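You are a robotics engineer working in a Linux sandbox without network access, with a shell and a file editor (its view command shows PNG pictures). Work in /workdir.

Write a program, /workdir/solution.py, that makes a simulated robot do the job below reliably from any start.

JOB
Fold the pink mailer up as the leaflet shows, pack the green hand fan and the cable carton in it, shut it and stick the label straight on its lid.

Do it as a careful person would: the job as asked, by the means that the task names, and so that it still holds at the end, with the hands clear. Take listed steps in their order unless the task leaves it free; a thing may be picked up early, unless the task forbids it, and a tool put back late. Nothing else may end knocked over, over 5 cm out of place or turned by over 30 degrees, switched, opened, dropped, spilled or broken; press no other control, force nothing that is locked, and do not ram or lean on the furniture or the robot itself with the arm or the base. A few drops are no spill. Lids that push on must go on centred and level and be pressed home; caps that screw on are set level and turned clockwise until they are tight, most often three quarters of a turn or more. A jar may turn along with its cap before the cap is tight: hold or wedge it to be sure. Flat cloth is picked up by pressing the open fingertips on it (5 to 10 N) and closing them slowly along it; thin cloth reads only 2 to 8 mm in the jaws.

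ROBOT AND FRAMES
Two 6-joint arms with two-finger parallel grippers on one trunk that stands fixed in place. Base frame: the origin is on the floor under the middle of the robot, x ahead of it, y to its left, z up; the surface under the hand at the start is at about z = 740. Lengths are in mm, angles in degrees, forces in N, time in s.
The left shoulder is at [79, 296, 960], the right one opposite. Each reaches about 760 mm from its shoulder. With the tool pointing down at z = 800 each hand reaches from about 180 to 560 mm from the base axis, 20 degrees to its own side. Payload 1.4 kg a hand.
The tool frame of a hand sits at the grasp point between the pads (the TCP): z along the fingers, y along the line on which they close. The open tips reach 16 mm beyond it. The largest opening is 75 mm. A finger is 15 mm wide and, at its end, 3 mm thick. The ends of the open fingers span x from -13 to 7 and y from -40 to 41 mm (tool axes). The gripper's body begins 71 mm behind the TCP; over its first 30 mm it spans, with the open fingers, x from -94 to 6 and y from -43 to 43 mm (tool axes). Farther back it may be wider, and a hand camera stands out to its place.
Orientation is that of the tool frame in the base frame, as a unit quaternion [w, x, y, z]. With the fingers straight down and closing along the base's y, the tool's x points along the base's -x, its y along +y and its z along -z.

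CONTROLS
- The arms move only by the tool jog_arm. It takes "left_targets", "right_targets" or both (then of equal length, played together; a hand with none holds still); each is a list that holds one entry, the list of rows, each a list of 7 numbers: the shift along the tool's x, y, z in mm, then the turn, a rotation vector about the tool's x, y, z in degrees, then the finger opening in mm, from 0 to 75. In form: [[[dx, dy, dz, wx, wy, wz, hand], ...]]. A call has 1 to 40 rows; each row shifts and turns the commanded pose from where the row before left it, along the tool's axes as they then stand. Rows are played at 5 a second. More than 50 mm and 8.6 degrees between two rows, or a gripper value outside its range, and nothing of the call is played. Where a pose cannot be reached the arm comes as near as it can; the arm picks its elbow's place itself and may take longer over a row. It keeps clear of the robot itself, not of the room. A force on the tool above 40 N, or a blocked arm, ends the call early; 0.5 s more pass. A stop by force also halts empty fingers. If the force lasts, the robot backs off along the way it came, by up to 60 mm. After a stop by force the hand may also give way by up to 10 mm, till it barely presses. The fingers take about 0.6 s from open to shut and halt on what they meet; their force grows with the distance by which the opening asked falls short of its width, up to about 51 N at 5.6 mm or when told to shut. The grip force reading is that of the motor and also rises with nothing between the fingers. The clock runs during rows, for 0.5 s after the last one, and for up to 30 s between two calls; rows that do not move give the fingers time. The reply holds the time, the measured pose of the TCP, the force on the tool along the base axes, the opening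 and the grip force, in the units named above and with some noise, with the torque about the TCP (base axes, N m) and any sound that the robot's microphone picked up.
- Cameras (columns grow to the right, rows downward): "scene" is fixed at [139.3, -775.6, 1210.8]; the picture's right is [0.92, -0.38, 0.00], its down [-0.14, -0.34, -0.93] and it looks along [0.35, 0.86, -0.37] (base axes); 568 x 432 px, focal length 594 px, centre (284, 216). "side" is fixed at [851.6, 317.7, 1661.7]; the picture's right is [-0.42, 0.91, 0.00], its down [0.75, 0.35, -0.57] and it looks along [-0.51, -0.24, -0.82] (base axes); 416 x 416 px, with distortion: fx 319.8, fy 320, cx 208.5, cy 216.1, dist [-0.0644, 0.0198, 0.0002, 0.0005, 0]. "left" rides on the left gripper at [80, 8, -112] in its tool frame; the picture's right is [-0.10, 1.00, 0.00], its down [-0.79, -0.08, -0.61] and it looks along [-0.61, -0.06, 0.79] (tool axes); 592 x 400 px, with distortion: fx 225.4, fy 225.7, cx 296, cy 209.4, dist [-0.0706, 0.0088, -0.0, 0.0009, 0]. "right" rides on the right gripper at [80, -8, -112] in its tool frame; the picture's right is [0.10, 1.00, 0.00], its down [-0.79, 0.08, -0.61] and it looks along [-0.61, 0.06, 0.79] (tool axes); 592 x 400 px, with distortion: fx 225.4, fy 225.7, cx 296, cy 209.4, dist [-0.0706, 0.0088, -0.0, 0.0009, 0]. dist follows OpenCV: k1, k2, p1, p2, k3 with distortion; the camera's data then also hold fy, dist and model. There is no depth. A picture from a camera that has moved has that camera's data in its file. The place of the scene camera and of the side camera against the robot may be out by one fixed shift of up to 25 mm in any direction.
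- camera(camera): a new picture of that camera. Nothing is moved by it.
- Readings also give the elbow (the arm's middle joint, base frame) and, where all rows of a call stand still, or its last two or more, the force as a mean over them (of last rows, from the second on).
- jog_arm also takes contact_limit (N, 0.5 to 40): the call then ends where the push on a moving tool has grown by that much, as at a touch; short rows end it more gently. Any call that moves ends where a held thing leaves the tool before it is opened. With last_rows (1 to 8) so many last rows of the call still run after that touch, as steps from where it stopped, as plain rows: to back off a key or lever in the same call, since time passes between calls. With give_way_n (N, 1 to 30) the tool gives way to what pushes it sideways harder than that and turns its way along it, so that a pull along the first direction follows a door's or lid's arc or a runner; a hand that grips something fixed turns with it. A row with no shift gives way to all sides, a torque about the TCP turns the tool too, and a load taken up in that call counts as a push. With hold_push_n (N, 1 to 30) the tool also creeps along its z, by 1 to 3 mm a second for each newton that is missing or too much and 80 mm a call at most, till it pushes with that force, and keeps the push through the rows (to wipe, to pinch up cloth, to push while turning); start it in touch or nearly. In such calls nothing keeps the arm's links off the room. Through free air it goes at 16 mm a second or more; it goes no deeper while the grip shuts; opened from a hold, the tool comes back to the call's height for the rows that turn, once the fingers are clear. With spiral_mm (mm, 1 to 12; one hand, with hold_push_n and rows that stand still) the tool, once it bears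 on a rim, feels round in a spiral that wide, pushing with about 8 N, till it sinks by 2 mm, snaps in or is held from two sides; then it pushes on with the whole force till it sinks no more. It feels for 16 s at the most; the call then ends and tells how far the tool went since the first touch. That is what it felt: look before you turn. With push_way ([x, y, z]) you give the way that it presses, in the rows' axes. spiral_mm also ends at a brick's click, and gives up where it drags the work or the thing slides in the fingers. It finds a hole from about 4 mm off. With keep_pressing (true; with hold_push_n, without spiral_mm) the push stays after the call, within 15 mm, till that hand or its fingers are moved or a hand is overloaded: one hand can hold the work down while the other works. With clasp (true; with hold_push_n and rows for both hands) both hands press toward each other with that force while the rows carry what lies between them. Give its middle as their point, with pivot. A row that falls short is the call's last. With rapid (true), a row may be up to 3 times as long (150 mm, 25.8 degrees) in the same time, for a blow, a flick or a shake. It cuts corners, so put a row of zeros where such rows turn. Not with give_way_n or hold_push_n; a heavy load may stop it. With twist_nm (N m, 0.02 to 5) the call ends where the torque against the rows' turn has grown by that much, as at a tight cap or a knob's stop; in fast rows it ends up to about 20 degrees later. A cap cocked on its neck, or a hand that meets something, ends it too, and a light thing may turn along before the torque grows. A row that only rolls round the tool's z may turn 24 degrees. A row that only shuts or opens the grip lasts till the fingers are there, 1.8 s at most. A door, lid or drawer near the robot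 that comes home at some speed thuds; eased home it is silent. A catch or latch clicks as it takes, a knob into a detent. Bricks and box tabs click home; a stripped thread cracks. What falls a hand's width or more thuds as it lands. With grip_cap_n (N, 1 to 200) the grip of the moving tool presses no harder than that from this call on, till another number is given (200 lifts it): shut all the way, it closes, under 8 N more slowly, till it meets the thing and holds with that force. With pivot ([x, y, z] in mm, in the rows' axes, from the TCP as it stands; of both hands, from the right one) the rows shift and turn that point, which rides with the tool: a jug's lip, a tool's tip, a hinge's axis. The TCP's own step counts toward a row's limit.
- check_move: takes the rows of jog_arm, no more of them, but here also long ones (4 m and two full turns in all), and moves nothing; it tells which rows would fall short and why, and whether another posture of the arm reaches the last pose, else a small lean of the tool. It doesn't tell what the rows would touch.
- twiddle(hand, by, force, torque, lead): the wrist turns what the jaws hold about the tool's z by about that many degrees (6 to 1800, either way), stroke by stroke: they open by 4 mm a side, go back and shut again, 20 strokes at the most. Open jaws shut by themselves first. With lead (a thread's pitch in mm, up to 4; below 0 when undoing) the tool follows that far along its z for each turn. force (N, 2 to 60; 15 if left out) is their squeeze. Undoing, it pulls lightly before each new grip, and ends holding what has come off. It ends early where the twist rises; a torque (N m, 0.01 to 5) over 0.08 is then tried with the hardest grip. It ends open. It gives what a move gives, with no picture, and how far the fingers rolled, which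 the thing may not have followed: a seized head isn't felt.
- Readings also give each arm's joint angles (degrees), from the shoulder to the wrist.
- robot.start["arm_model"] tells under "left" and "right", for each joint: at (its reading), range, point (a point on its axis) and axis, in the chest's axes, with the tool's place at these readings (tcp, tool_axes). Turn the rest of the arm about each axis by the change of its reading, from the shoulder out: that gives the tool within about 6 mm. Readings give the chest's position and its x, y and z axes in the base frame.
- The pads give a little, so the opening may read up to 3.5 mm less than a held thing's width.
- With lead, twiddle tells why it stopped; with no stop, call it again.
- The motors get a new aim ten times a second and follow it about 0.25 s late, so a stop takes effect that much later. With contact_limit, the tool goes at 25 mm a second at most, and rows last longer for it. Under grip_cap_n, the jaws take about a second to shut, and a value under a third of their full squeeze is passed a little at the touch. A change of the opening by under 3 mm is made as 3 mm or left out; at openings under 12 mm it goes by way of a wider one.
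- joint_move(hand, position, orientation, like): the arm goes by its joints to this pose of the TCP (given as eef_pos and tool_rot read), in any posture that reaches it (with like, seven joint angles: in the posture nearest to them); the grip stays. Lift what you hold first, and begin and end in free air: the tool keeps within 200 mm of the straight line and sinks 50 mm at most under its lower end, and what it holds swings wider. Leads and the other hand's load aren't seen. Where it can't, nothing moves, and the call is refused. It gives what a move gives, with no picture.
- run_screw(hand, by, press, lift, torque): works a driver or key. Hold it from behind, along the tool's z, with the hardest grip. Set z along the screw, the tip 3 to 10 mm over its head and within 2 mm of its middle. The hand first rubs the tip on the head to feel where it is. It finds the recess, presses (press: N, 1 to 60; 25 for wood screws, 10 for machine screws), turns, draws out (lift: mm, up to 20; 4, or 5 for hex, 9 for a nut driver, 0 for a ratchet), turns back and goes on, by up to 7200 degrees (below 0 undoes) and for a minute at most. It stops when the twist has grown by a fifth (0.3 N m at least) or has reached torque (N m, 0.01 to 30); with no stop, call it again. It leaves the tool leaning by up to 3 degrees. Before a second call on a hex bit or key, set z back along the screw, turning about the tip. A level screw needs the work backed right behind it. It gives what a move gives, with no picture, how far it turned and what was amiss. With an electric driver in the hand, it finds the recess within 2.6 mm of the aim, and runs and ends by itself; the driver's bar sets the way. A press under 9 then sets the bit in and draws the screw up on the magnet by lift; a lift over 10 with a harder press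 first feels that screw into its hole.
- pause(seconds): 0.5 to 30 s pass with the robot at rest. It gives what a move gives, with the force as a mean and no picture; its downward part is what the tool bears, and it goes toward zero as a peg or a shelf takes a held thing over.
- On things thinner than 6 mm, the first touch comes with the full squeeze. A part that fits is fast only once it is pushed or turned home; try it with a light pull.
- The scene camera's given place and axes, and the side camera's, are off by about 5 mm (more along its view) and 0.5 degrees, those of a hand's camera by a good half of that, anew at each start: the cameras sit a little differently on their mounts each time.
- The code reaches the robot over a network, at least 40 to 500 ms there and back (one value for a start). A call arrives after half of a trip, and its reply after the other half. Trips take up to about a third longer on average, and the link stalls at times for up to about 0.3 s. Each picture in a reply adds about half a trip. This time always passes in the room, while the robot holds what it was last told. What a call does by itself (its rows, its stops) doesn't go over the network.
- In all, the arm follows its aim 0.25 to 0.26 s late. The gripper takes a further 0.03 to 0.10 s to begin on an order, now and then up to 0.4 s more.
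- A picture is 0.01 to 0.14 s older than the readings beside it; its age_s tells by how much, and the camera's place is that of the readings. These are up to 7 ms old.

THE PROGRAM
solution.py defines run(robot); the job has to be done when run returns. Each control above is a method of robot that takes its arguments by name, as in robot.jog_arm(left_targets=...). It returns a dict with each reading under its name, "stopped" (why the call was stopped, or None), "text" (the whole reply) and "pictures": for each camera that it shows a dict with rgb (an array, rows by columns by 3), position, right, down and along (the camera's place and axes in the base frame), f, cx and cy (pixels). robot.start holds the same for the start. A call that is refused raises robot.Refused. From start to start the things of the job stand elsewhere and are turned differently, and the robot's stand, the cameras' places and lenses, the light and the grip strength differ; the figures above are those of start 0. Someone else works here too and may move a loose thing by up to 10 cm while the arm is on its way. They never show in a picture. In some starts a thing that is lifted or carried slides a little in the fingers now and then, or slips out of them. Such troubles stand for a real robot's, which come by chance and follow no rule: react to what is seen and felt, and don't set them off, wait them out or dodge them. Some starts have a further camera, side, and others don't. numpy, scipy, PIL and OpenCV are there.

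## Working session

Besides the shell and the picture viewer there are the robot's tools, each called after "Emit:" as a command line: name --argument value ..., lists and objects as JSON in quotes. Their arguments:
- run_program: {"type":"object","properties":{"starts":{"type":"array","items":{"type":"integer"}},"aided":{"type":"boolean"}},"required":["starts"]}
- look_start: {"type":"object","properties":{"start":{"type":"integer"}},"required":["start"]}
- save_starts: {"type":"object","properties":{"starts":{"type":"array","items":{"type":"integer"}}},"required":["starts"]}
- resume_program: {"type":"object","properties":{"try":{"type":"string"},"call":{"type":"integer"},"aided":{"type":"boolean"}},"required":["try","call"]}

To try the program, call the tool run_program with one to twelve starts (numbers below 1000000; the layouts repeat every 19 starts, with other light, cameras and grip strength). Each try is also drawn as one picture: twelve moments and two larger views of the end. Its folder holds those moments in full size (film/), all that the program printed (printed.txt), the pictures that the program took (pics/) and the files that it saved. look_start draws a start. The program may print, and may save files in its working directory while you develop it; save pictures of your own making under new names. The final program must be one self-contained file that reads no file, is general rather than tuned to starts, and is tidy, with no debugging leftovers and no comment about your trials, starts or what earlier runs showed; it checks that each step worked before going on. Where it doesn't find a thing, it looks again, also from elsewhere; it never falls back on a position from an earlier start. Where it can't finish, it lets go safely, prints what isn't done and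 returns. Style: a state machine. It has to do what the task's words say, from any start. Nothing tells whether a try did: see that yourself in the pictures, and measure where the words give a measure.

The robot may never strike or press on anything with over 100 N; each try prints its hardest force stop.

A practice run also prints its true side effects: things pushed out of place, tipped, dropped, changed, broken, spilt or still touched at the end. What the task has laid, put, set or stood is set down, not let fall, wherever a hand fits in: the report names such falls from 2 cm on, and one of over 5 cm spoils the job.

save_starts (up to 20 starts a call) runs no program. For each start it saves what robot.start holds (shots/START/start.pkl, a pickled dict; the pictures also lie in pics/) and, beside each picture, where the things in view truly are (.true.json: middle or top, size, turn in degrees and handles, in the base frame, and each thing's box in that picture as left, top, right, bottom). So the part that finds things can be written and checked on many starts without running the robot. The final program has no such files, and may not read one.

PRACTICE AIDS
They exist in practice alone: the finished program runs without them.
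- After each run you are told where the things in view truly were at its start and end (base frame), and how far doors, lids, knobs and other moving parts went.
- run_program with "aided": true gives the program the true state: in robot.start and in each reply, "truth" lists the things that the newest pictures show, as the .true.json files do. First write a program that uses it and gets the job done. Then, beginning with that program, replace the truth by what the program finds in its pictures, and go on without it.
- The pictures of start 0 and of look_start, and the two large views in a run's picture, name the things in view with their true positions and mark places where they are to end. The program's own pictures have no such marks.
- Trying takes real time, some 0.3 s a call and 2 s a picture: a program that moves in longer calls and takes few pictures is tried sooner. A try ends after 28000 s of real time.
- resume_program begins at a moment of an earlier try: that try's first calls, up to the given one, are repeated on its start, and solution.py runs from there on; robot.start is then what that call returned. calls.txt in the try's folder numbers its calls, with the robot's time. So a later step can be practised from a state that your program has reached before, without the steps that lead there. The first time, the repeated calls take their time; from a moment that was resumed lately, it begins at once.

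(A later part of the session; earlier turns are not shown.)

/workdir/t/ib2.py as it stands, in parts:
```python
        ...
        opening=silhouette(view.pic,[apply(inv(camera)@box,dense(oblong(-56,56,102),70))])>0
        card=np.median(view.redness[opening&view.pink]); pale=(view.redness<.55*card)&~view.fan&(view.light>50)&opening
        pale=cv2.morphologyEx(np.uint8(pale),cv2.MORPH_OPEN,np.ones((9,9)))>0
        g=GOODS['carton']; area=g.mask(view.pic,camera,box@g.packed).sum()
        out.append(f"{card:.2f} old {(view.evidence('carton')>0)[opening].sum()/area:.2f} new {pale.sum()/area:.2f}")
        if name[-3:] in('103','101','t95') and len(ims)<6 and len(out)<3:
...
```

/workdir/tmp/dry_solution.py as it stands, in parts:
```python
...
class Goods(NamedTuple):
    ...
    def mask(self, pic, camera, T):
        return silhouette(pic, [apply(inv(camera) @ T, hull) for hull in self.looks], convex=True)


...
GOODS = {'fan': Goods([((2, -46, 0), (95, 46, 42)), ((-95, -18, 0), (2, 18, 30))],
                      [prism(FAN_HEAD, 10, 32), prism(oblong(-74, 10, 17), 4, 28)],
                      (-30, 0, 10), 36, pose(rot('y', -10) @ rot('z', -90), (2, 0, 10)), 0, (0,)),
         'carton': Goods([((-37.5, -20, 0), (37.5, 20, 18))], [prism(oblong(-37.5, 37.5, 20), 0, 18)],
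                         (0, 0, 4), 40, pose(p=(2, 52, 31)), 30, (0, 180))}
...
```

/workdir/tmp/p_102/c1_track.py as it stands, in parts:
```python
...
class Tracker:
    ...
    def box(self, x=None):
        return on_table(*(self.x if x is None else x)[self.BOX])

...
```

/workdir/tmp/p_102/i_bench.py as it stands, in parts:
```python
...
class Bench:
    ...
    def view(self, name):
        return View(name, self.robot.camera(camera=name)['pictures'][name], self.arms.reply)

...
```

View /workdir/tmp/a.png

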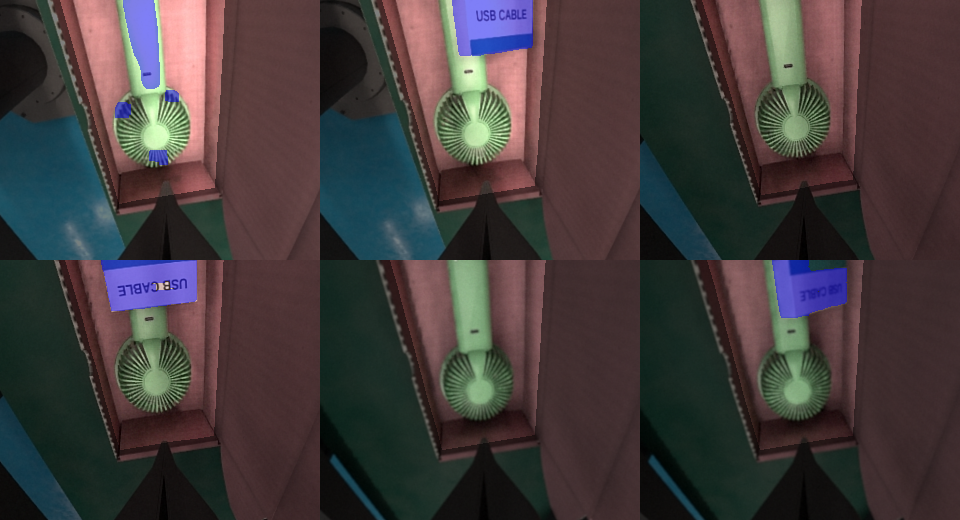

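```bash
cd /workdir/t; python3 - <<'E'
s=open('ib2.py').read()
s=s.replace("pale=(view.redness<.55*card)&~view.fan&(view.light>50)&opening","green=(view.redness<-.02)&~view.teal&opening; pale=(view.redness<.55*card)&~green&(view.light>50)&opening")
s=s.replace("new {pale.sum()/area:.2f}\"","new {pale.sum()/area:.2f} fan {green.sum()/GOODS['fan'].mask(view.pic,camera,box@GOODS['fan'].packed).sum():.2f}\"")
open('ib2.py','w').write(s)
E
python3 ib2.py;  python3 tr.py 102:104 336 343 back left;  python3 tr.py 102:104 336 343 back right; python3 tr.py 102:98 322 332 back left;  python3 tr.py 102:98 322 332 back right
```

```text
102_start100 0.17 old 0.16 new 0.00 fan 0.87 | 0.17 old 0.92 new 0.86 fan 0.69
102_start101 0.19 old 0.67 new 0.28 fan 0.69 | 0.18 old 0.29 new 0.59 fan 0.79
102_start103 0.20 old 0.00 new 0.00 fan 0.83 | 0.19 old 0.19 new 0.89 fan 0.63 | 0.19 old 0.25 new 0.92 fan 0.63
102_start104 0.17 old 0.01 new 0.00 fan 0.88 | 0.17 old 0.92 new 0.90 fan 0.68
102_start105 0.15 old 0.00 new 0.00 fan 0.89 | 0.15 old 0.76 new 0.69 fan 0.75
102_start106 0.16 old 0.02 new 0.00 fan 0.88 | 0.16 old 0.95 new 0.91 fan 0.69
102_start111 0.19 old 0.00 new 0.00 fan 0.86 | 0.18 old 0.60 new 0.95 fan 0.63
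102_start112 0.15 old 0.00 new 0.00 fan 0.90 | 0.15 old 0.97 new 0.98 fan 0.69
102_start95 0.17 old 0.01 new 0.00 fan 0.89 | 0.16 old 0.39 new 0.72 fan 0.72
102_start96 0.16 old 0.02 new 0.00 fan 0.87 | 0.16 old 0.01 new 0.00 fan 0.89 | 0.16 old 0.69 new 0.61 fan 0.81
102_start98 0.16 old 0.00 new 0.00 fan 0.89 | 0.16 old 0.90 new 0.90 fan 0.72
102_start99 0.16 old 0.00 new 0.00 fan 0.89 | 0.16 old 0.90 new 0.85 fan 0.67
100_start76 
100_start78 0.13 old 0.02 new 0.00 fan 0.90 | 0.13 old 0.85 new 0.72 fan 0.78
100_start79 0.15 old 0.00 new 0.00 fan 0.89 | 0.15 old 0.88 new 0.88 fan 0.71
100_start82 
100_start83 0.14 old 0.00 new 0.00 fan 0.90 | 0.14 old 0.80 new 0.73 fan 0.77
100_start85 0.15 old 0.01 new 0.00 fan 0.89 | 0.15 old 0.94 new 0.94 fan 0.68
100_start86 0.17 old 0.00 new 0.00 fan 0.88 | 0.17 old 1.01 new 1.04 fan 0.69
100_start88 0.16 old 0.02 new 0.00 fan 0.88 | 0.16 old 0.89 new 0.87 fan 0.70
100_start89 
100_start90 0.17 old 0.01 new 0.00 fan 0.87 | 0.16 old 0.87 new 0.87 fan 0.71
100_start91 0.17 old 0.00 new 0.00 fan 0.87 | 0.17 old 0.83 new 0.78 fan 0.73
100_start94 0.18 old 0.00 new 0.00 fan 0.88 | 0.18 old 0.75 new 0.99 fan 0.66
336 let_go   back=91 | l tip[-63  12 122] aim[-63  11 124] w74.9 F[1 1 0] box366,67,-1
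337 drag     back=91 | l tip[ -7 127  31] aim[ -8 128  27] w0.0 F[0 0 0] box366,67,-1
339 drag     back=91 | l tip[ -9 126  31] aim[-10 127  28] w0.0 F[-1  0  0] box366,67,-1
341 drag     back=91 | l tip[ -7 114   2] aim[ -8 105   3] w0.0 F[2 4 1] box367,68,-1
342 drag     back=91 | l tip[-7 89  4] aim[-7 89  4] w0.0 F[ 2  0 -2] box388,38,10
336 let_go   back=91 | r tip[  -7 -106  107] aim[  -7 -107  105] w0.0 F[3 1 0] box366,67,-1
337 drag     back=91 | r tip[  -7 -106  107] aim[  -7 -107  105] w0.0 F[1 0 0] box366,67,-1
339 drag     back=91 | r tip[  -7 -129   31] aim[  -8 -128   27] w0.0 F[-1 -2  1] box366,67,-1
341 drag     back=91 | r tip[  -4 -114    5] aim[  -5 -103    6] w0.0 F[ 0 -4  3] box367,68,-1
342 drag     back=91 | r tip[  43 -143    3] aim[  43 -143    3] w0.0 F[-1 -2  0] box388,38,10
322 let_go   back=91 | l tip[-65  12 121] aim[-65  11 124] w74.8 F[0 0 0] box378,76,-1
323 drag     back=91? | l tip[ -8 127  29] aim[ -8 128  27] w0.0 F[0 0 1] box378,76,-1
325 drag     back=91? | l tip[ -9 126  29] aim[ -9 127  28] w0.0 F[0 0 0] box378,76,-1
327 drag     back=91 | l tip[ -8 113   1] aim[ -9 105   3] w0.0 F[0 3 0] box378,77,-1
328 drag     back=91 | l tip[-10 112   2] aim[-18  98   5] w0.0 F[2 5 0] box406,81,13
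329 drag     back=91 | l tip[  3 115   2] aim[-19 106   5] w0.0 F[2 6 2] box404,79,14
330 drag     back=91 | l tip[ -7 114   2] aim[-29 108   5] w0.0 F[3 4 1] box400,77,18
331 drag     back=91 | l tip[ -9 121  34] aim[ -5 121  37] w0.0 F[ 0  0 -1] box398,76,19
322 let_go   back=91 | r tip[ -11 -105  106] aim[ -10 -105  106] w0.0 F[ 2  1 -2] box378,76,-1
323 drag     back=91? | r tip[ -11 -105  106] aim[ -10 -105  106] w0.0 F[1 0 0] box378,76,-1
325 drag     back=91? | r tip[ -10 -128   29] aim[  -8 -128   27] w0.0 F[-4 -2  0] box378,76,-1
327 drag     back=91 | r tip[  -6 -113    3] aim[  -5 -102    7] w0.0 F[-1 -4  0] box378,77,-1
328 drag     back=91 | r tip[  53 -106    2] aim[ 51 -95   3] w0.0 F[ 4 -2 -2] box406,81,13
329 drag     back=91 | r tip[ -11 -114    1] aim[  -6 -106    3] w0.0 F[-9 -4  2] box404,79,14
330 drag     back=91 | r tip[  -9 -114    2] aim[  -3 -108    3] w0.0 F[-3 -2  0] box400,77,18
331 drag     back=91 | r tip[ -13 -122   35] aim[ -12 -122   37] w0.0 F[ 6  2 -2] box398,76,19
```

```bash
cd /workdir; sed -n '/^class Tracker/,/def expect/p' p/c1_track.py; cat t/v.py | head -40; sed -n 555,600p runs/102_start100/calls.txt | cut -c1-100
```

```text
class Tracker:
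    """A Kalman filter over the errors of the arms and the cameras, the mailer's pose and its folds."""
    ERRORS = {'left': slice(0, 21), 'right': slice(21, 42), 'scene': slice(42, 48), 'side': slice(48, 54)}
    BOX = slice(54, 57)
    FOLDS = slice(57, 57 + len(HINGES))

    def __init__(self, start):
        self.x = np.zeros(self.FOLDS.stop)
        spread = np.full(len(self.x), 1e-3)
        for name, part in self.ERRORS.items():
            if name in HANDS:
                self.x[part][17:] = .04, .1, .6, 1.05
                spread[part] = (1.5, 1.5, 1.5, 3, 3, 2.5,  # joint offsets
                                .25, .25, .25, 2, 2, 4,  # camera mount
                                8, 8, 4, .7, .7,  # shift and tilt of the arm's foot
                                .04, .06, .25, .3)  # sag per N m
            else:
                spread[part] = .5, .5, .5, 14, 14, 14
        self.P = np.diag(spread ** 2)
        self.locked = set()
        self.mounts = {h: inv(read_pose(start, h)) @ camera_pose(start['pictures'][h]) for h in HANDS}

    def index(self, hinge):
        return self.FOLDS.start + HINGES.index(hinge)

    def loosen(self, i, spread, value):
        self.P[i, :] = self.P[:, i] = 0
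        self.x[i], self.P[i, i] = value, spread ** 2

    def place(self, place, spread):
        for i, value in enumerate(place):
            self.loosen(self.BOX.start + i, spread / (4 if i == 2 else 1), value)

    def expect(self, hinge, angle, spread=6.):
"usage: v.py run_start n1,n2,... [cols] [scale] [m]: logged pictures with the tracker's overlay"
from data import *
def logs(name): return pickle.load(open(f'/workdir/runs/{name}/log.pkl','rb'))
def tracker_at(name,L,n,after=True):
    t=Tracker(start_of(name,L)); l=next(l for l in L if l['n']>=n and l['P'] is not None); t.x=l['x'].copy(); t.P=l['P'].copy(); t.locked=set(l['locked'])
    if after: t.x=next((k['x'] for k in L if k['n']>n and k['call']!='camera'),L[-1]['x']).copy()
    return t
def start_of(name,L):
    st={'pictures':{}}
    for h in HANDS:
        l=next((l for l in L if l['call']=='camera' and l['kw']['camera']==h),None)
        if l is None: s0=start(0); st['pictures'][h]=s0['pictures'][h]; st.update({k:v for k,v in s0.items() if k.startswith(h)}); continue
        st['pictures'][h]=l['r']['pictures'][h]; st.update({k:v for k,v in l['arms'].items() if k.startswith(h)})
    return st
def view_of(l): c=l['kw']['camera']; return View(c,l['r']['pictures'][c],l['arms'])
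if __name__=='__main__':
    name=sys.argv[1].replace(':','_start'); L=logs(name); ims=[]; sc=float(sys.argv[4]) if len(sys.argv)>4 else 1
    for n in eval('[%s]'%sys.argv[2]):
        l=next(l for l in L if l['n']>=n and l['call']=='camera'); v=view_of(l); t=tracker_at(name,L,l['n'])
        mode=sys.argv[5] if len(sys.argv)>5 else 'o'
        if 'o' in mode: ims.append(over(v,t,f"{l['n']} {v.name}",sc))
        if 'r' in mode: im=cv2.resize(v.pic['rgb'][...,::-1].copy(),None,fx=sc,fy=sc,interpolation=cv2.INTER_AREA); cv2.putText(im,f"{l['n']} {v.name}",(4,20),0,.6,(0,255,255),2); ims.append(im)
        if 'm' in mode: ims.append(cv2.resize(masks(v),None,fx=sc,fy=sc))
    sheet(ims,int(sys.argv[3]) if len(sys.argv)>3 else 2)
555 830.2 s camera
556 830.5 s camera
557 833.0 s check_move
558 835.2 s jog_arm
559 835.4 s check_move
560 837.1 s jog_arm
561 837.3 s check_move
562 841.8 s jog_arm
563 842.0 s camera
564 842.8 s check_move
565 847.7 s jog_arm
566 847.8 s camera
567 848.2 s check_move
568 850.5 s jog_arm
569 850.7 s check_move
570 853.0 s jog_arm
571 853.2 s check_move
572 857.0 s jog_arm
573 857.2 s check_move
574 859.5 s jog_arm
575 859.7 s check_move
576 862.0 s jog_arm
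577 862.2 s check_move
578 867.7 s jog_arm
579 867.9 s check_move
580 870.1 s jog_arm
581 870.3 s check_move
582 873.2 s jog_arm
583 873.4 s camera
584 873.9 s check_move
585 876.8 s jog_arm
586 877.0 s check_move
587 880.3 s jog_arm
588 880.5 s check_move
589 883.2 s jog_arm
590 883.4 s check_move
591 892.1 s jog_arm
592 892.2 s check_move
593 894.1 s jog_arm
594 894.3 s check_move
595 897.2 s jog_arm
596 897.4 s check_move
597 898.9 s jog_arm
598 899.0 s check_move
599 901.7 s jog_arm
600 901.9 s check_move
```

```bash
cd /workdir; ls; wc p/*; cat b.sh; cat p/j_job.py
```

```text
b.sh
p
pics
runs
shots
solution.py
src
start0
t
tmp
   236   1115   7296 p/a_geo.py
    76    421   3183 p/b_mailer.py
   145    936   6650 p/c0_see.py
   292   1857  14713 p/c1_track.py
   127    799   5868 p/d_plan.py
   125    801   6434 p/e_arms.py
   196   1560  10442 p/f_ways.py
    74    447   3355 p/g_goods.py
    65    407   2990 p/h_label.py
   223   1178  10447 p/i_bench.py
   635   3469  33290 p/j_job.py
    36    139   1327 p/k_run.py
   147   1047   8772 p/x_dev.py
     2      1     13 p/y_exp.py
  2379  14177 114780 total
# usage: sh b.sh 'python lines (RESUME=True; STOP="pack"; GUARD=False; def EXP(j): ...)' ; t/prep.py makes the snapshots
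cd /workdir; if [ -f "$1" ]; then cp "$1" p/y_exp.py; else printf '\n%s\n' "$1" > p/y_exp.py; fi; cat p/[a-y]*_*.py > solution.py; python3 -c "exec(open('solution.py').read())"

# ---------------------------------------------------------------- the job

class Job(Bench):
    """Each state is a method that does one step, checks it and returns the name of the next state."""

    def __init__(self, robot):
        super().__init__(robot)
        self.table = np.zeros(GRID.shape[:2], bool)
        self.stations = {}
        self.carried = None
        self.pinch = None

    # ------------------------------------------------------------ getting ready

    def survey(self):
        """Look over the table, and learn the errors of the arms and the cameras from the blank's outline."""
        tracker, views = self.tracker, [self.view(name) for name in self.fixed]
        self.feeder, self.things = None, {}
        for w in [LOOKOUTS[0], *CLOSE_LOOKS, LOOKOUTS[1]]:
            for hand in sorted(HANDS, key=lambda h: -SIDE[h] * self.arms.reading(h)[1, 3]):
                self.arms.travel(hand, sided(hand, w), self.surroundings())
                views.append(self.view(hand))
        views += [self.view(name) for name in self.fixed]
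        votes = tracker.from_above(views, lambda v: v.evidence('mailer'), CARD)
        place, share = match_shape(votes, [p.outline for p in PANELS.values()], np.arange(-60, 61, 4), 30)
        tracker.place(place, 30)
        agreeing, due = sum(tracker.update(view, tracker.search([view], 0)) for view in views)
        if share < .8 or agreeing < .6 * due:
            raise Trouble('the mailer is not to be seen')
        things = {name: self.locate(name, views) for name in GOODS}
        self.feeder, self.things = self.locate('label', views), things
        self.plan_work(views)
        return 'clear_table'

    def plan_work(self, views):
        """Map the table and choose where the mailer is to lie: near the robot while the back wall is folded, so that
        the lid is in reach; far enough on the table for the front wall to be held down; farther out for the rest."""
        bare = self.tracker.from_above(views, lambda v: v.table, 0) > .2
        covered = self.footprint([apply(self.box, shape) for shape in PANEL_SHAPES]
                                 + [apply(T, hull) for name, T in self.things.items() for hull in GOODS[name].looks])
        edge = GRID[np.argmax((bare & (norm(GRID - (500, 0)) < 560)).sum(1) > 40), 0, 0]
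        self.table = (cv2.morphologyEx(bare | covered, cv2.MORPH_CLOSE, np.ones((13, 13))) > 0) & (GRID[..., 0] > edge)
        early = [at_edge((-30, 280), 180), HOLD_FLAP]
        self.stations = {'near': self.station(320, early), 'front': self.station(np.clip(edge + 110, 320, 395), early),
                         'far': self.station(371, RIGHT_SIDE_WAYS)}
        print('edge', edge, [T[:2, 3] for T in self.stations.values()])  # dev

    def station(self, x, ways):
        """A pose of the mailer at x, so far to the left that the label's feeder leaves the right hand room for these ways."""
        for y in range(10, 131, 10):
            T = on_table(x, y, 0)
            balls = [arm_balls('right', ik('right', T @ w.mirrored().pose), w.grip) for w in ways]
            balls.append((apply(T, EDGE_POINTS)[None], np.zeros(len(EDGE_POINTS))))
            if min(clearances(*b, feeder_blocks(self.feeder)).min() for b in balls) > 14:
                break
        return T

    @staticmethod
    def footprint(shapes):
        covered = np.zeros(GRID.shape[:2], np.uint8)
        for shape in shapes:
            cv2.fillPoly(covered, [cv2.convexHull(np.int32(cells_of(shape)[:, ::-1]))], 1)
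        return covered

    def work_area(self):
        """The cells of the table that the mailer and the left hand will pass over."""
        stations = list(self.stations.values())
        path = [blend(self.box, stations[0], t) for t in np.linspace(0, 1, 6)]
        area = self.footprint([apply(T, shape) for T in stations + path for shape in PANEL_SHAPES])
        for w in [w.moved(T) for T in stations for w in LOW_WAYS] + [LOW_WAYS[-1].moved(T) for T in path]:
            for *centre, radius in np.vstack([FINGER_BALLS + [0, w.grip / 2, 0, 0], TOOL_BALLS]):
                centre = apply(w.pose, centre)
                if centre[2] - radius < TABLE + 45:
                    cv2.circle(area, cells_of(centre)[::-1].tolist(), int(radius / CELL) + 1, 1, -1)
        return area > 0

    @staticmethod
    def room(name, places, taken):
        """How far a thing is from the taken cells, in each of some places."""
        free = cv2.distanceTransform(np.uint8(~taken), cv2.DIST_L2, 3) * CELL
        rim = np.vstack([dense(hull[::2, :2], 0) for hull in GOODS[name].looks])
        return np.array([free[tuple(cells_of(apply(T, rim)).T)].min() for T in places])

    def graspable(self, name, grasp, T, blocks=()):
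        w = grasp.moved(T)
        return self.ease('left', [w, w.moved(shift(z=60))], [*self.surroundings(name), *blocks]) > 4

    def packing_pose(self, name, T):
        """The thing's frame, turned if it has two like ends, in which it can be taken as it has to be for packing."""
        goods = GOODS[name]
        frames = [T @ pose(rot('z', turn)) for turn in goods.turns]
        box = [Block(b.pose, b.half + 8) for b in mailer_blocks(self.stations['far'], OPEN_BOX)]
        return next((T for T in frames if self.graspable(name, goods.grasp(180, goods.lean), T, box)), None)

    def clear_table(self):
        """Move the goods out of the way of the folding, to where they can be taken for packing."""
        area = self.work_area()
        self.things.update({name: self.locate(name) for name in GOODS if name not in self.things})
        for name in sorted(GOODS, key=lambda name: norm(self.things[name][:3, 3] - shoulder('left'))):
            T = self.things[name]
            if self.room(name, [T], area)[0] < 10 or self.packing_pose(name, T) is None:
                self.park(name, area)
        return 'lift_wing'

    def park(self, name, area):
        goods = GOODS[name]
        options = [goods.grasp(camera, tilt, sideways) for sideways in (0, 8, -8, 15, -15) for tilt in (0, 20, 35) for camera in (180, 0)]
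        for _ in range(3):
            T = self.things[name]
            grasps = [grasp for grasp in options if self.graspable(name, grasp, T)]
            if grasps:
                break
            self.pull(name)
        others = self.footprint([apply(T, hull) for other, T in self.things.items() if other != name for hull in GOODS[other].looks])
        places = [on_table(x, y, yaw) for x in range(230, 620, 20) for y in range(100, 640, 20) for yaw in range(0, 360, 30)]
        room = self.room(name, places, area | ~self.table | (cv2.dilate(others, np.ones((7, 7))) > 0))
        merit = np.minimum(room, 36) - [.03 * distance(T, place) for place in places]
        for i in np.argsort(-merit):
            if room[i] > 0 and self.packing_pose(name, places[i]) is not None:
                for grasp in grasps:
                    if self.graspable(name, grasp, places[i]):
                        print('park', name, places[i][:2, 3], round(yaw_of(places[i])), room[i])  # dev
                        self.pick(name, grasp)
                        self.set_down(places[i])
                        self.sight(name)
                        return
        raise Trouble(f'there is no place to park the {name}')

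    # ------------------------------------------------------------ handling the goods

    def sight(self, name):
        """Measure a thing against the left hand; raises Trouble if it is no longer where it was."""
        before, view = self.things[name], self.view('left')
        self.things[name], share = fit_goods(self.tracker, [view], name, before)
        print('sight', name, round(share, 2), (inv(before) @ self.things[name])[:2, 3])  # dev
        if share < .35 or distance(before, self.things[name]) > 22:
            self.things[name] = self.locate(name)
            raise Trouble(f'the {name} has moved')

    def pull(self, name):
        """Draw a thing nearer with the shut fingers hooked over its far side."""
        goods = GOODS[name]

        def hook(beyond, z, tilt):
            spot = apply(self.things[name], (goods.spot[0] / 2, 0, 0))
            azimuth = azimuth_of(spot - shoulder('left'))
            across = abs(sind(azimuth - yaw_of(self.things[name])))
            out = rot('z', azimuth) @ [goods.width / 2 / max(across, .5) + beyond, 0, z]
            return way(spot + out, lean(azimuth + 180, tilt, azimuth + 90))

        low = goods.looks[-1][:, 2].max() - 11
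        tilt = next((t for t in range(25, 62, 3) if joint_margin(ik('left', hook(22, low - 4, t).pose)) > 3), 60)
        self.arms.travel('left', hook(16, low + 45, tilt), self.obstacles())
        self.sight(name)
        end = hook(-135, 6, max(tilt - 25, 10))
        self.arms.follow({'left': [hook(19, low + 15, tilt), hook(19, low, tilt), hook(-25, 7, tilt), end, hook(-105, 70, tilt - 15)]}, 8)
        self.things[name] = self.locate(name)

    def pick(self, name, grasp):
        goods, arms = GOODS[name], self.arms
        arms.travel('left', grasp.moved(shift(z=60) @ self.things[name]), self.obstacles())
        self.sight(name)
        w = grasp.moved(self.things[name])
        arms.follow({'left': [w.moved(shift(z=35)), w] + [w.gripping(0)] * 7}, 10, grip_cap_n=35)
        if abs(arms.width('left') - goods.width + 1) > 5:
            raise Trouble(f'the fingers have missed the {name}')
        self.carried = name, grasp, self.things.pop(name)
        balls = goods.balls()
        arms.load['left'] = np.c_[apply(inv(grasp.pose), balls[:, :3]), balls[:, 3]]
        arms.follow({'left': [w.gripping(0).moved(shift(z=45))]})

    def carry(self, T, height):
        self.arms.travel('left', self.carried[1].gripping(0).moved(shift(z=height) @ T), self.obstacles(), 30)

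    def put(self, T, height):
        """Set the thing down from above its place, allowing for how far it has slid in the fingers."""
        (name, grasp, _), arms = self.carried, self.arms
        held = arms.where('left') @ inv(grasp.pose)
        seen, share = fit_goods(self.tracker, [self.view('left')], name, held)
        slid = (inv(held) @ seen)[0, 3]
        print('held', name, round(share, 2), (inv(held) @ seen)[:2, 3], round(yaw_of(inv(held) @ seen)))  # dev
        w = grasp.gripping(0).moved(T @ shift(x=-slid * (5 < abs(slid) < 30)))
        arms.follow({'left': [w.moved(shift(z=z)) for z in (height, 15, 0, 0)]}, 10)
        self.carried, arms.load['left'] = None, NO_LOAD
        free = w.gripping(GOODS[name].width + 9)
        arms.follow({'left': [free] * 4 + [free.moved(shift(z=height + 15))]}, 10, grip_cap_n=200)

    def set_down(self, T):
        name = self.carried[0]
        self.carry(T, 45)
        self.put(T, 45)
        self.things[name] = T

    # ------------------------------------------------------------ front wall and back wall

    def edge_height(self, hand, edge):
        T = panel_poses(EYE, self.tracker.angles())[f'{hand} {edge.panel}']
        return apply(T, (edge.spot[0], edge.spot[1] * SIDE[hand], 0))[2]

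    def lift_edge(self, hand, edge, expected):
        """Press a pad against a cut edge and carry the panel up by it, till the fold has taken a set."""
        for aside in (0, 0, -6, 12):
            edge = edge._replace(spot=(edge.spot[0] + aside, edge.spot[1]))
            rest = self.edge_height(hand, edge)
            if rest > edge.enough:
                return
            rest *= rest > 4
            depth = min(rest, 9)
            push = edge.push * (1 - depth / 20)
            self.approach(hand, Way(shift(z=28) @ edge.way(rest, 0, 10, depth).pose, 50))
            self.do(hand, [Way(shift(z=12) @ edge.way(rest, 0, 8, depth).pose, 50), edge.way(rest, 0, 5, depth),
                           edge.way(rest, push, 0, depth)], 8)
            self.expected = expected
            for rise in (3, 9):
                self.do(hand, [edge.way(rest + rise, push, 0, depth)], 3)
            self.do(hand, [edge.way(rise, push * np.interp(rise, [35, 80], [1, .45]), 0, depth)
                           for rise in np.arange(rest + 11, edge.top + 1, 4)], 8)
            back = [edge.way(.5 * edge.top, .4 * push, 0, depth), Way(edge.way(.35 * edge.top, 0, 14, depth).pose, 50)]
            self.do(hand, back + [back[-1].moved(shift(z=30))])
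            self.check(hand)
        if self.edge_height(hand, edge) <= edge.enough:
            raise Trouble(f'the {hand} {edge.panel} will not come up')

    def lift_wing(self):
        """Bend a wing up, as a handle for the lid."""
        self.bring(self.stations['near'])
        self.hold('right', HOLD_LID)
        self.lift_edge('left', WING_EDGE, {'left wing': 22})
        return 'raise_front_wall'

    def swing_lid(self, wall, top, rest):
        """Take the wing between the pads and swing the lid up about the front wall's fold or the back wall's, and part way back."""
        swivel = np.clip((self.box[0, 3] - 330) / 5, 0, 14)

        def swung(angle):
            return wing_pinch(**{wall: angle}, swivel=swivel)

        pinch = swung(0)
        self.approach('left', under_wing(186, 25, swivel))
        self.do('left', [under_wing(Y, z, swivel) for Y, z in ((180, 3), (140, 3), (128, 20))], 10)
        self.do('left', [Way(pinch.pose @ shift(y=1.5 - grip / 2), grip) for grip in (30, 20, 10)] + [pinch] * 8, grip_cap_n=9)
        if self.arms.width('left') < 1:
            raise Trouble('the fingers have missed the wing')
        self.expected = {wall: rest, 'left wing': 22}
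        self.do('left', map(swung, np.linspace(0, top, 7)))
        self.do('left', map(swung, np.linspace(top, .4 * top, 5)))

    def release_wing(self):
        last = Way(inv(self.box) @ self.tracker.true_pose('left', self.arms.aim['left']))
        wide = Way(last.pose @ shift(y=15), 40)
        self.do('left', [last.gripping(40), wide, wide, wide.backed(45), wide.backed(45).moved(shift(y=45))], grip_cap_n=200)

    def raise_front_wall(self):
        if self.angle('front') < 15:
            self.bring(self.stations['front'])
            self.hold('right', HOLD_FRONT)
            self.swing_lid('front', 68, 22)
< truncated lines 288-373 >
...ved(shift(z=30))], 5)
        self.check('right')
        self.require('front', 80)
        return 'straighten_back_wall'

    def straighten_back_wall(self):
        self.hold('left', HOLD_SIDE)
        self.approach('right', under_lid(66, 105))
        self.expected = {'back': 87}
        self.do('right', [*map(under_lid, (66, 80, 88, 88, 80)), under_lid(76, 105)], 8)
        self.check('right')
        self.require('back', 80)
        return 'roll_right_side'

    def roll_side(self, hand):
        """Raise the side wall, roll its inner half over the ears and work its tabs into their slots."""
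        raised, half_rolled, rolled = ({f'{hand} {panel}': angle for panel, angle in shape.items()} for shape in (RAISED, HALF_ROLLED, ROLLED))
        if self.angle(f'{hand} outer') < 78:
            clicks = self.arms.clicks
            if self.angle(f'{hand} top') + self.angle(f'{hand} inner') < 70:
                self.lift_edge(hand, FLAP_EDGE, {f'{hand} top': 14, f'{hand} inner': 5})
                strokes = [(FLAP_UP, 10), (FLAP_OVER, 8), (FLAP_IN, 5)]
            else:
                strokes = [(FLAP_BACK, 6), (FLAP_IN, 5)]
            self.approach(hand, strokes[0][0][0].moved(shift(z=25)))
            self.expected, self.otherwise = half_rolled, [raised, rolled]
            for ways, step in strokes:
                self.do(hand, ways, step)
            self.lock_side(hand, clicks + 2)
            if self.arms.clicks < clicks + 2:
                raise Trouble(f'the tabs of the {hand} side wall have not clicked')
        self.expected, self.otherwise = {}, []
        self.tracker.lock({'front': 88, 'back': 88, **rolled})

    def lock_side(self, hand, clicks):
        """Squeeze the wall's halves together, and bear down on its top ever harder while the fingers shut and slacken."""
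        for _ in range(5):
            self.do(hand, [AT_FOOT.gripping(30)] + [AT_FOOT.gripping(0)] * 6, grip_cap_n=40)
            if self.arms.width(hand) < 5:
                for wall in EAR_LEANS:
                    self.tracker.expect(f'{hand} {wall} ear', 35)
                self.otherwise.append({f'{hand} {panel}': angle for panel, angle in SLIPPED.items()})
                break
            if self.arms.width(hand) < 12:
                self.do(hand, [AT_FOOT.gripping(13)] * 4 + [ON_TOP])
                for force in (25, 29, 32, 34, 35, 35, 35):
                    clicked, push = self.arms.clicks >= clicks, ON_TOP.pushing(.1 * force, 0, -force)
                    self.do(hand, [push] * 3 + [push.gripping(0)] * 7 + [push] * 4)
                    if clicked:
                        break
                break
        self.do(hand, OFF_WALL, 10, grip_cap_n=200)

    def roll_right_side(self):
        if self.ears_open('right'):
            return 'fold_right_ears'
        self.hold('left', HOLD_SIDE)
        self.roll_side('right')
        return 'flatten_wing'

    def flatten_wing(self):
        """The wing that served as a handle would stand in the way of the left side wall."""
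        self.hold('right', HOLD_WALL)
        self.let_go('left')
        start = on_wing(self.angle('left wing') + 14)
        self.approach('left', start)
        self.expected = {'left wing': -2}
        self.do('left', [start, *map(on_wing, (10, -10, -35, -10, 10, 25))], 8)
        self.check('left')
        if self.angle('left wing') > 10:
            raise Trouble('the left wing is still bent')
        return 'fold_left_ears'

    def fold_left_ears(self):
        self.hold('right', HOLD_WALL)
        self.fold_ears('left')
        return 'roll_left_side'

    def roll_left_side(self):
        if self.ears_open('left'):
            return 'fold_left_ears'
        self.hold('right', HOLD_WALL)
        self.roll_side('left')
        return 'pack'

    # ------------------------------------------------------------ packing and shutting

    def in_box(self, name):
        """Whether the thing shows through the box's opening."""
        self.goto('left', OVER_BOX)
        view = self.view('left')
        self.look('left', [view])
        camera, goods = self.tracker.camera(view), GOODS[name]
        opening = silhouette(view.pic, [apply(inv(camera) @ self.box, dense(oblong(-56, 56, 102), 70))])
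        shown = (view.evidence(name) > 0)[opening > 0].sum() / goods.mask(view.pic, camera, self.box @ goods.packed).sum()
        print('in box', name, round(shown, 2))  # dev
        return shown > .25

    def pack(self):
        self.step_aside('right', 'left')
        for name, goods in GOODS.items():
            if name not in self.things:
                if self.in_box(name):
                    continue
                self.things[name] = self.locate(name)
            if self.packing_pose(name, self.things[name]) is None:
                self.park(name, self.footprint([apply(self.box, shape * 1.1) for shape in PANEL_SHAPES[:4]]) > 0)
            self.things[name] = self.packing_pose(name, self.things[name])
            self.pick(name, goods.grasp(180, goods.lean))
            self.carry(self.box @ goods.packed, 95)
            self.look('left')
            self.put(self.box @ goods.packed, 95)
            if not self.in_box(name):
                raise Trouble(f'the {name} is not in the box')
        return 'fold_wings'

    def fold_wings(self):
        for hand in ('right', 'left'):
            wing = f'{hand} wing'
            if self.angle(wing) < 84:
                self.step_aside(OTHER[hand], hand)
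                self.hold(OTHER[hand], HOLD_CORNER)
                start = behind_wing(self.angle(wing) - 14)
                self.approach(hand, start.moved(shift(3, 28, 5)))
                self.expected = {wing: 93, 'lid': -3}
                self.do(hand, [start] + [behind_wing(a, np.interp(a, [5, 60, 120, 176], [1.5, 4, 4, 2])) for a in np.linspace(5, 176, 14)]
                        + [behind_wing(176, 2)] * 3)
                if self.lag(hand) > 22:
                    self.expected[wing] = 45
                self.do(hand, [*map(behind_wing, (160, 140, 120, 105, 90, 75, 62)), behind_wing(62).backed(40)])
                self.let_go(OTHER[hand])
                self.check(hand)
                self.require(wing, 84)
        self.step_aside('left')
        return 'bend_tuck'

    def bend_tuck(self):
        if self.angle('tuck') < 30:
            self.hold('right', HOLD_RIM)
            self.approach('left', tuck_pinch(0, 40).moved(shift(y=100)))
            self.do('left', [tuck_pinch(0, 40)] + [tuck_pinch(0)] * 7, grip_cap_n=20)
            if self.arms.width('left') < 1:
                raise Trouble('the fingers have missed the tuck')
            wide = tuck_pinch(40, 36)
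            self.expected = {'tuck': 40, 'lid': 0}
            self.do('left', [*map(tuck_pinch, np.linspace(0, 80, 7))])
            self.do('left', [tuck_pinch(60), tuck_pinch(40), wide, wide, wide.backed(50)], grip_cap_n=200)
            self.check('left')
            self.require('tuck', 30)
        return 'shut_lid'

    def shut_lid(self):
        """Bend the tuck under, carry the lid down till the tuck is behind the front wall, and press it home."""
        self.hold('right', HOLD_RIM)
        self.goto('left', TUCK_OVER[0].moved(shift(x=6, z=10)))
        self.expected = {'lid': 90, 'tuck': 89}
        self.do('left', TUCK_OVER + toward(TUCK_OVER[-1], LID_DOWN[0], 8), 8)
        lead = self.steer('left', LID_DOWN + LID_DOWN[-1:])
        self.do('left', toward(LID_DOWN[-1].moved(shift(*lead)), LID_HOME[0], 7), 8)
        self.do('left', LID_HOME[1:], 8)
        self.do('left', [on_lid(90, 24, 0), on_lid(90, 24, 0).moved(shift(x=-5, z=60))], 8)
        self.check('left')
        self.require('lid', 76)
        self.tracker.lock({'back': 90, 'lid': 90, 'tuck': 89, 'left wing': 92, 'right wing': 92})
        return 'peel_label'

    # ------------------------------------------------------------ the label

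    def choose_pinch(self):
        """A pinch that has room at the feeder and over the lid, and where the box has to lie for it."""
        def at_feeder(pinch):
            ways = [pinch.way(32).moved(shift(x=x)) for x in (-50, 0)] + [pinch.way(0, 20, 20), pinch.way(0, 0, 75)]
            room = self.ease('right', [w.moved(self.feeder) for w in ways], FURNITURE)
            return min(room, 9) - abs(pinch.swivel) / 20 - abs(pinch.tilt - 32) / 8 - (pinch.corner < 0)

        def over_lid(pinch, box):
            ways = [pinch.way().moved(box @ ON_LID @ shift(x, 0, z)) for x, z in ((0, 0), (0, 70), (-45, 35))]
            moved = distance(box, self.box) + 2 * abs(yaw_of(inv(box) @ self.box))
            return min(self.ease('right', ways, FURNITURE), 8) - 2 * (moved > 1) - moved / 60

        pinches = [Pinch(tilt, swivel, corner) for tilt in (32, 38, 26) for swivel in range(-36, 25, 6) for corner in (1, -1)]
        merits = {pinch: at_feeder(pinch) for pinch in pinches}
        far = self.stations['far']
        boxes = [self.box] + [far @ pose(rot('z', yaw), (x, y, 0)) for x in (0, 30) for y in (0, -40, -80) for yaw in (0, 12, 20)]
        options = [(pinch, box) for pinch in pinches if merits[pinch] > max(merits.values()) - 8 for box in boxes]
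        return max(options, key=lambda option: merits[option[0]] + over_lid(*option))

    def peel_label(self):
        """Take the label by a corner of its free end and roll that corner up, so that it peels off its backing."""
        arms = self.arms
        pinch, box = self.choose_pinch()
        print('grip', tuple(pinch), box[:2, 3], round(yaw_of(box)))  # dev
        self.bring(box)
        self.step_aside('right', 'left')
        self.look('right')
        arms.travel('right', pinch.way(32).moved(self.feeder @ shift(x=-50)), self.obstacles())
        view = self.view('right')
        label, agreeing = fit_label(view.pic, self.tracker.camera(view), self.feeder)
        print('label', agreeing, (inv(self.feeder) @ label)[:3, 3], to_rotvec((inv(self.feeder) @ label)[:3, :3]))  # dev
        if agreeing < 35:
            self.feeder = self.locate('label')
            raise Trouble('the label has moved')
        self.feeder = label
        arms.follow({'right': [pinch.way(32).moved(label @ shift(x=x)) for x in (-44, -30, 3)]}, 8)
        arms.follow({'right': [pinch.way(width).moved(label) for width in [22, 12] + [0] * 6]}, 8, grip_cap_n=200)
        arms.follow({'right': [pinch.way(0, *key).moved(label) for key in ((10, 0), (10, 0), (20, 3), (20, 3), (20, 20), (20, 20))]}, 4, 3)
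        arms.follow({'right': [pinch.way(0, *key).moved(label) for key in ((10, 50), (0, 75))]}, 8, 3)
        self.pinch = pinch
        return 'lay_label'

    def lay_label(self):
        """Hold the label over the lid, set it straight as the other hand's camera sees it, and lay it down."""
        if self.pinch is None:
            return 'peel_label'
        arms, pinch = self.arms, self.pinch.way()
        self.goto('left', AWAY)
        arms.travel('right', pinch.moved(shift(z=70) @ self.box @ ON_LID), self.obstacles(), 25)
        arms.follow({'right': [pinch.moved(shift(z=35) @ self.box @ ON_LID)]}, 5)
        self.goto('left', OVER_LID)
        view = self.view('left')
        self.look('left', [view])
        camera, held = self.tracker.camera(view), self.tracker.true_pose('right', arms.aim['right']) @ inv(pinch.pose)
        if view.white[silhouette(view.pic, [apply(inv(camera) @ held, dense(LABEL_OUTLINE, 0))]) > 0].mean() < .25:
            self.pinch = None
            raise Trouble('the label is not in the hand')
        seen, agreeing = fit_label(view.pic, camera, held, 6)
        off = inv(held) @ seen if agreeing > 25 else EYE
        print('label held', agreeing, (inv(held) @ seen)[:3, 3], to_rotvec((inv(held) @ seen)[:3, :3]))  # dev
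        spot = self.box @ ON_LID @ inv(pose(rot('z', yaw_of(off)), (*off[:2, 3], 0)))
        self.goto('left', AWAY)
        arms.follow({'right': [pinch.moved(shift(z=z) @ spot) for z in (35, 35, 15, 6, 0, -3, -3)]}, 5)
        return 'tack_label'

    def dab(self, *rows):
        """Press the label on at three spots in each of some rows."""
        self.goto('left', on_label(rows[0], 0).moved(shift(z=25)))
        for X in rows:
            self.do('left', [on_label(X, Y, force).moved(shift(z=z)) for Y in (0, 33, -33)
                             for z, force in ((14, 0), (0, 0), (0, 7), (0, 7), (0, 0), (14, 0))], 10)

    def tack_label(self):
        """Press the label's far end on, and draw the fingers off its near end."""
        if self.pinch is not None:
            self.dab(33)
            self.goto('left', AWAY)
            free = Way(self.tracker.true_pose('right', self.arms.aim['right']) @ shift(y=-4 * self.pinch.corner), 10)
            self.pinch = None
            for steps in ([(0, 0, 0)] * 4, [(-15, 0, 2), (-40, 0, 8)], [(-45, 0, 35)]):
                self.arms.follow({'right': [free.moved(shift(*self.box[:3, :3] @ step)) for step in steps]}, 5)
        return 'press_label'

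    def press_label(self):
        self.goto('right', AWAY)
        self.dab(0, -33)
        self.goto('left', OVER_LID)
        view = self.view('left')
        self.step_aside('left')
        self.look('left', [view])
        label, agreeing = fit_label(view.pic, self.tracker.camera(view), self.box @ ON_LID)
        off = inv(self.box @ ON_LID) @ label
        print('label on lid', agreeing, off[:3, 3], to_rotvec(off[:3, :3]))  # dev
        if agreeing < 35 or abs(yaw_of(off)) > 6:
            raise Trouble('the label does not lie flat and straight')
        return 'done'

    # ------------------------------------------------------------ after trouble

    def recover(self):
        """Set down what is carried, free the hands, except one that holds the label, and look at the mailer anew."""
        arms, hands = self.arms, HANDS if self.pinch is None else ('left',)
        if self.carried and arms.width('left') > 10:
            self.set_down(self.carried[2])
        self.carried, arms.load['left'] = None, NO_LOAD
        for hand in sorted(hands, key=lambda h: self.holding[h] is not None):
            if self.holding[hand] is None:
                free = Way(arms.where(hand), min(75, arms.width(hand) + 14) if arms.width(hand) > 1 else 0)
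                back = [w for w in (free.backed(40), free.backed(40).moved(shift(z=40))) if joint_margin(ik(hand, w.pose)) > 3]
                arms.follow({hand: [free] * 3 + back}, grip_cap_n=200)
            self.let_go(hand)
        if self.feeder is not None:
            for hand in hands:
                self.goto(hand, ASIDE if self.pinch is None else AWAY)
            self.find_mailer(self.views('left'), 160)
            if self.expected:
                self.check('left')

    def give_up(self):
        """Let go of the label too, and take the hands clear."""
        if self.pinch is not None:
            self.pinch = None
            self.arms.follow({'right': [Way(self.arms.where('right'), 10)] * 3})
            self.recover()
```

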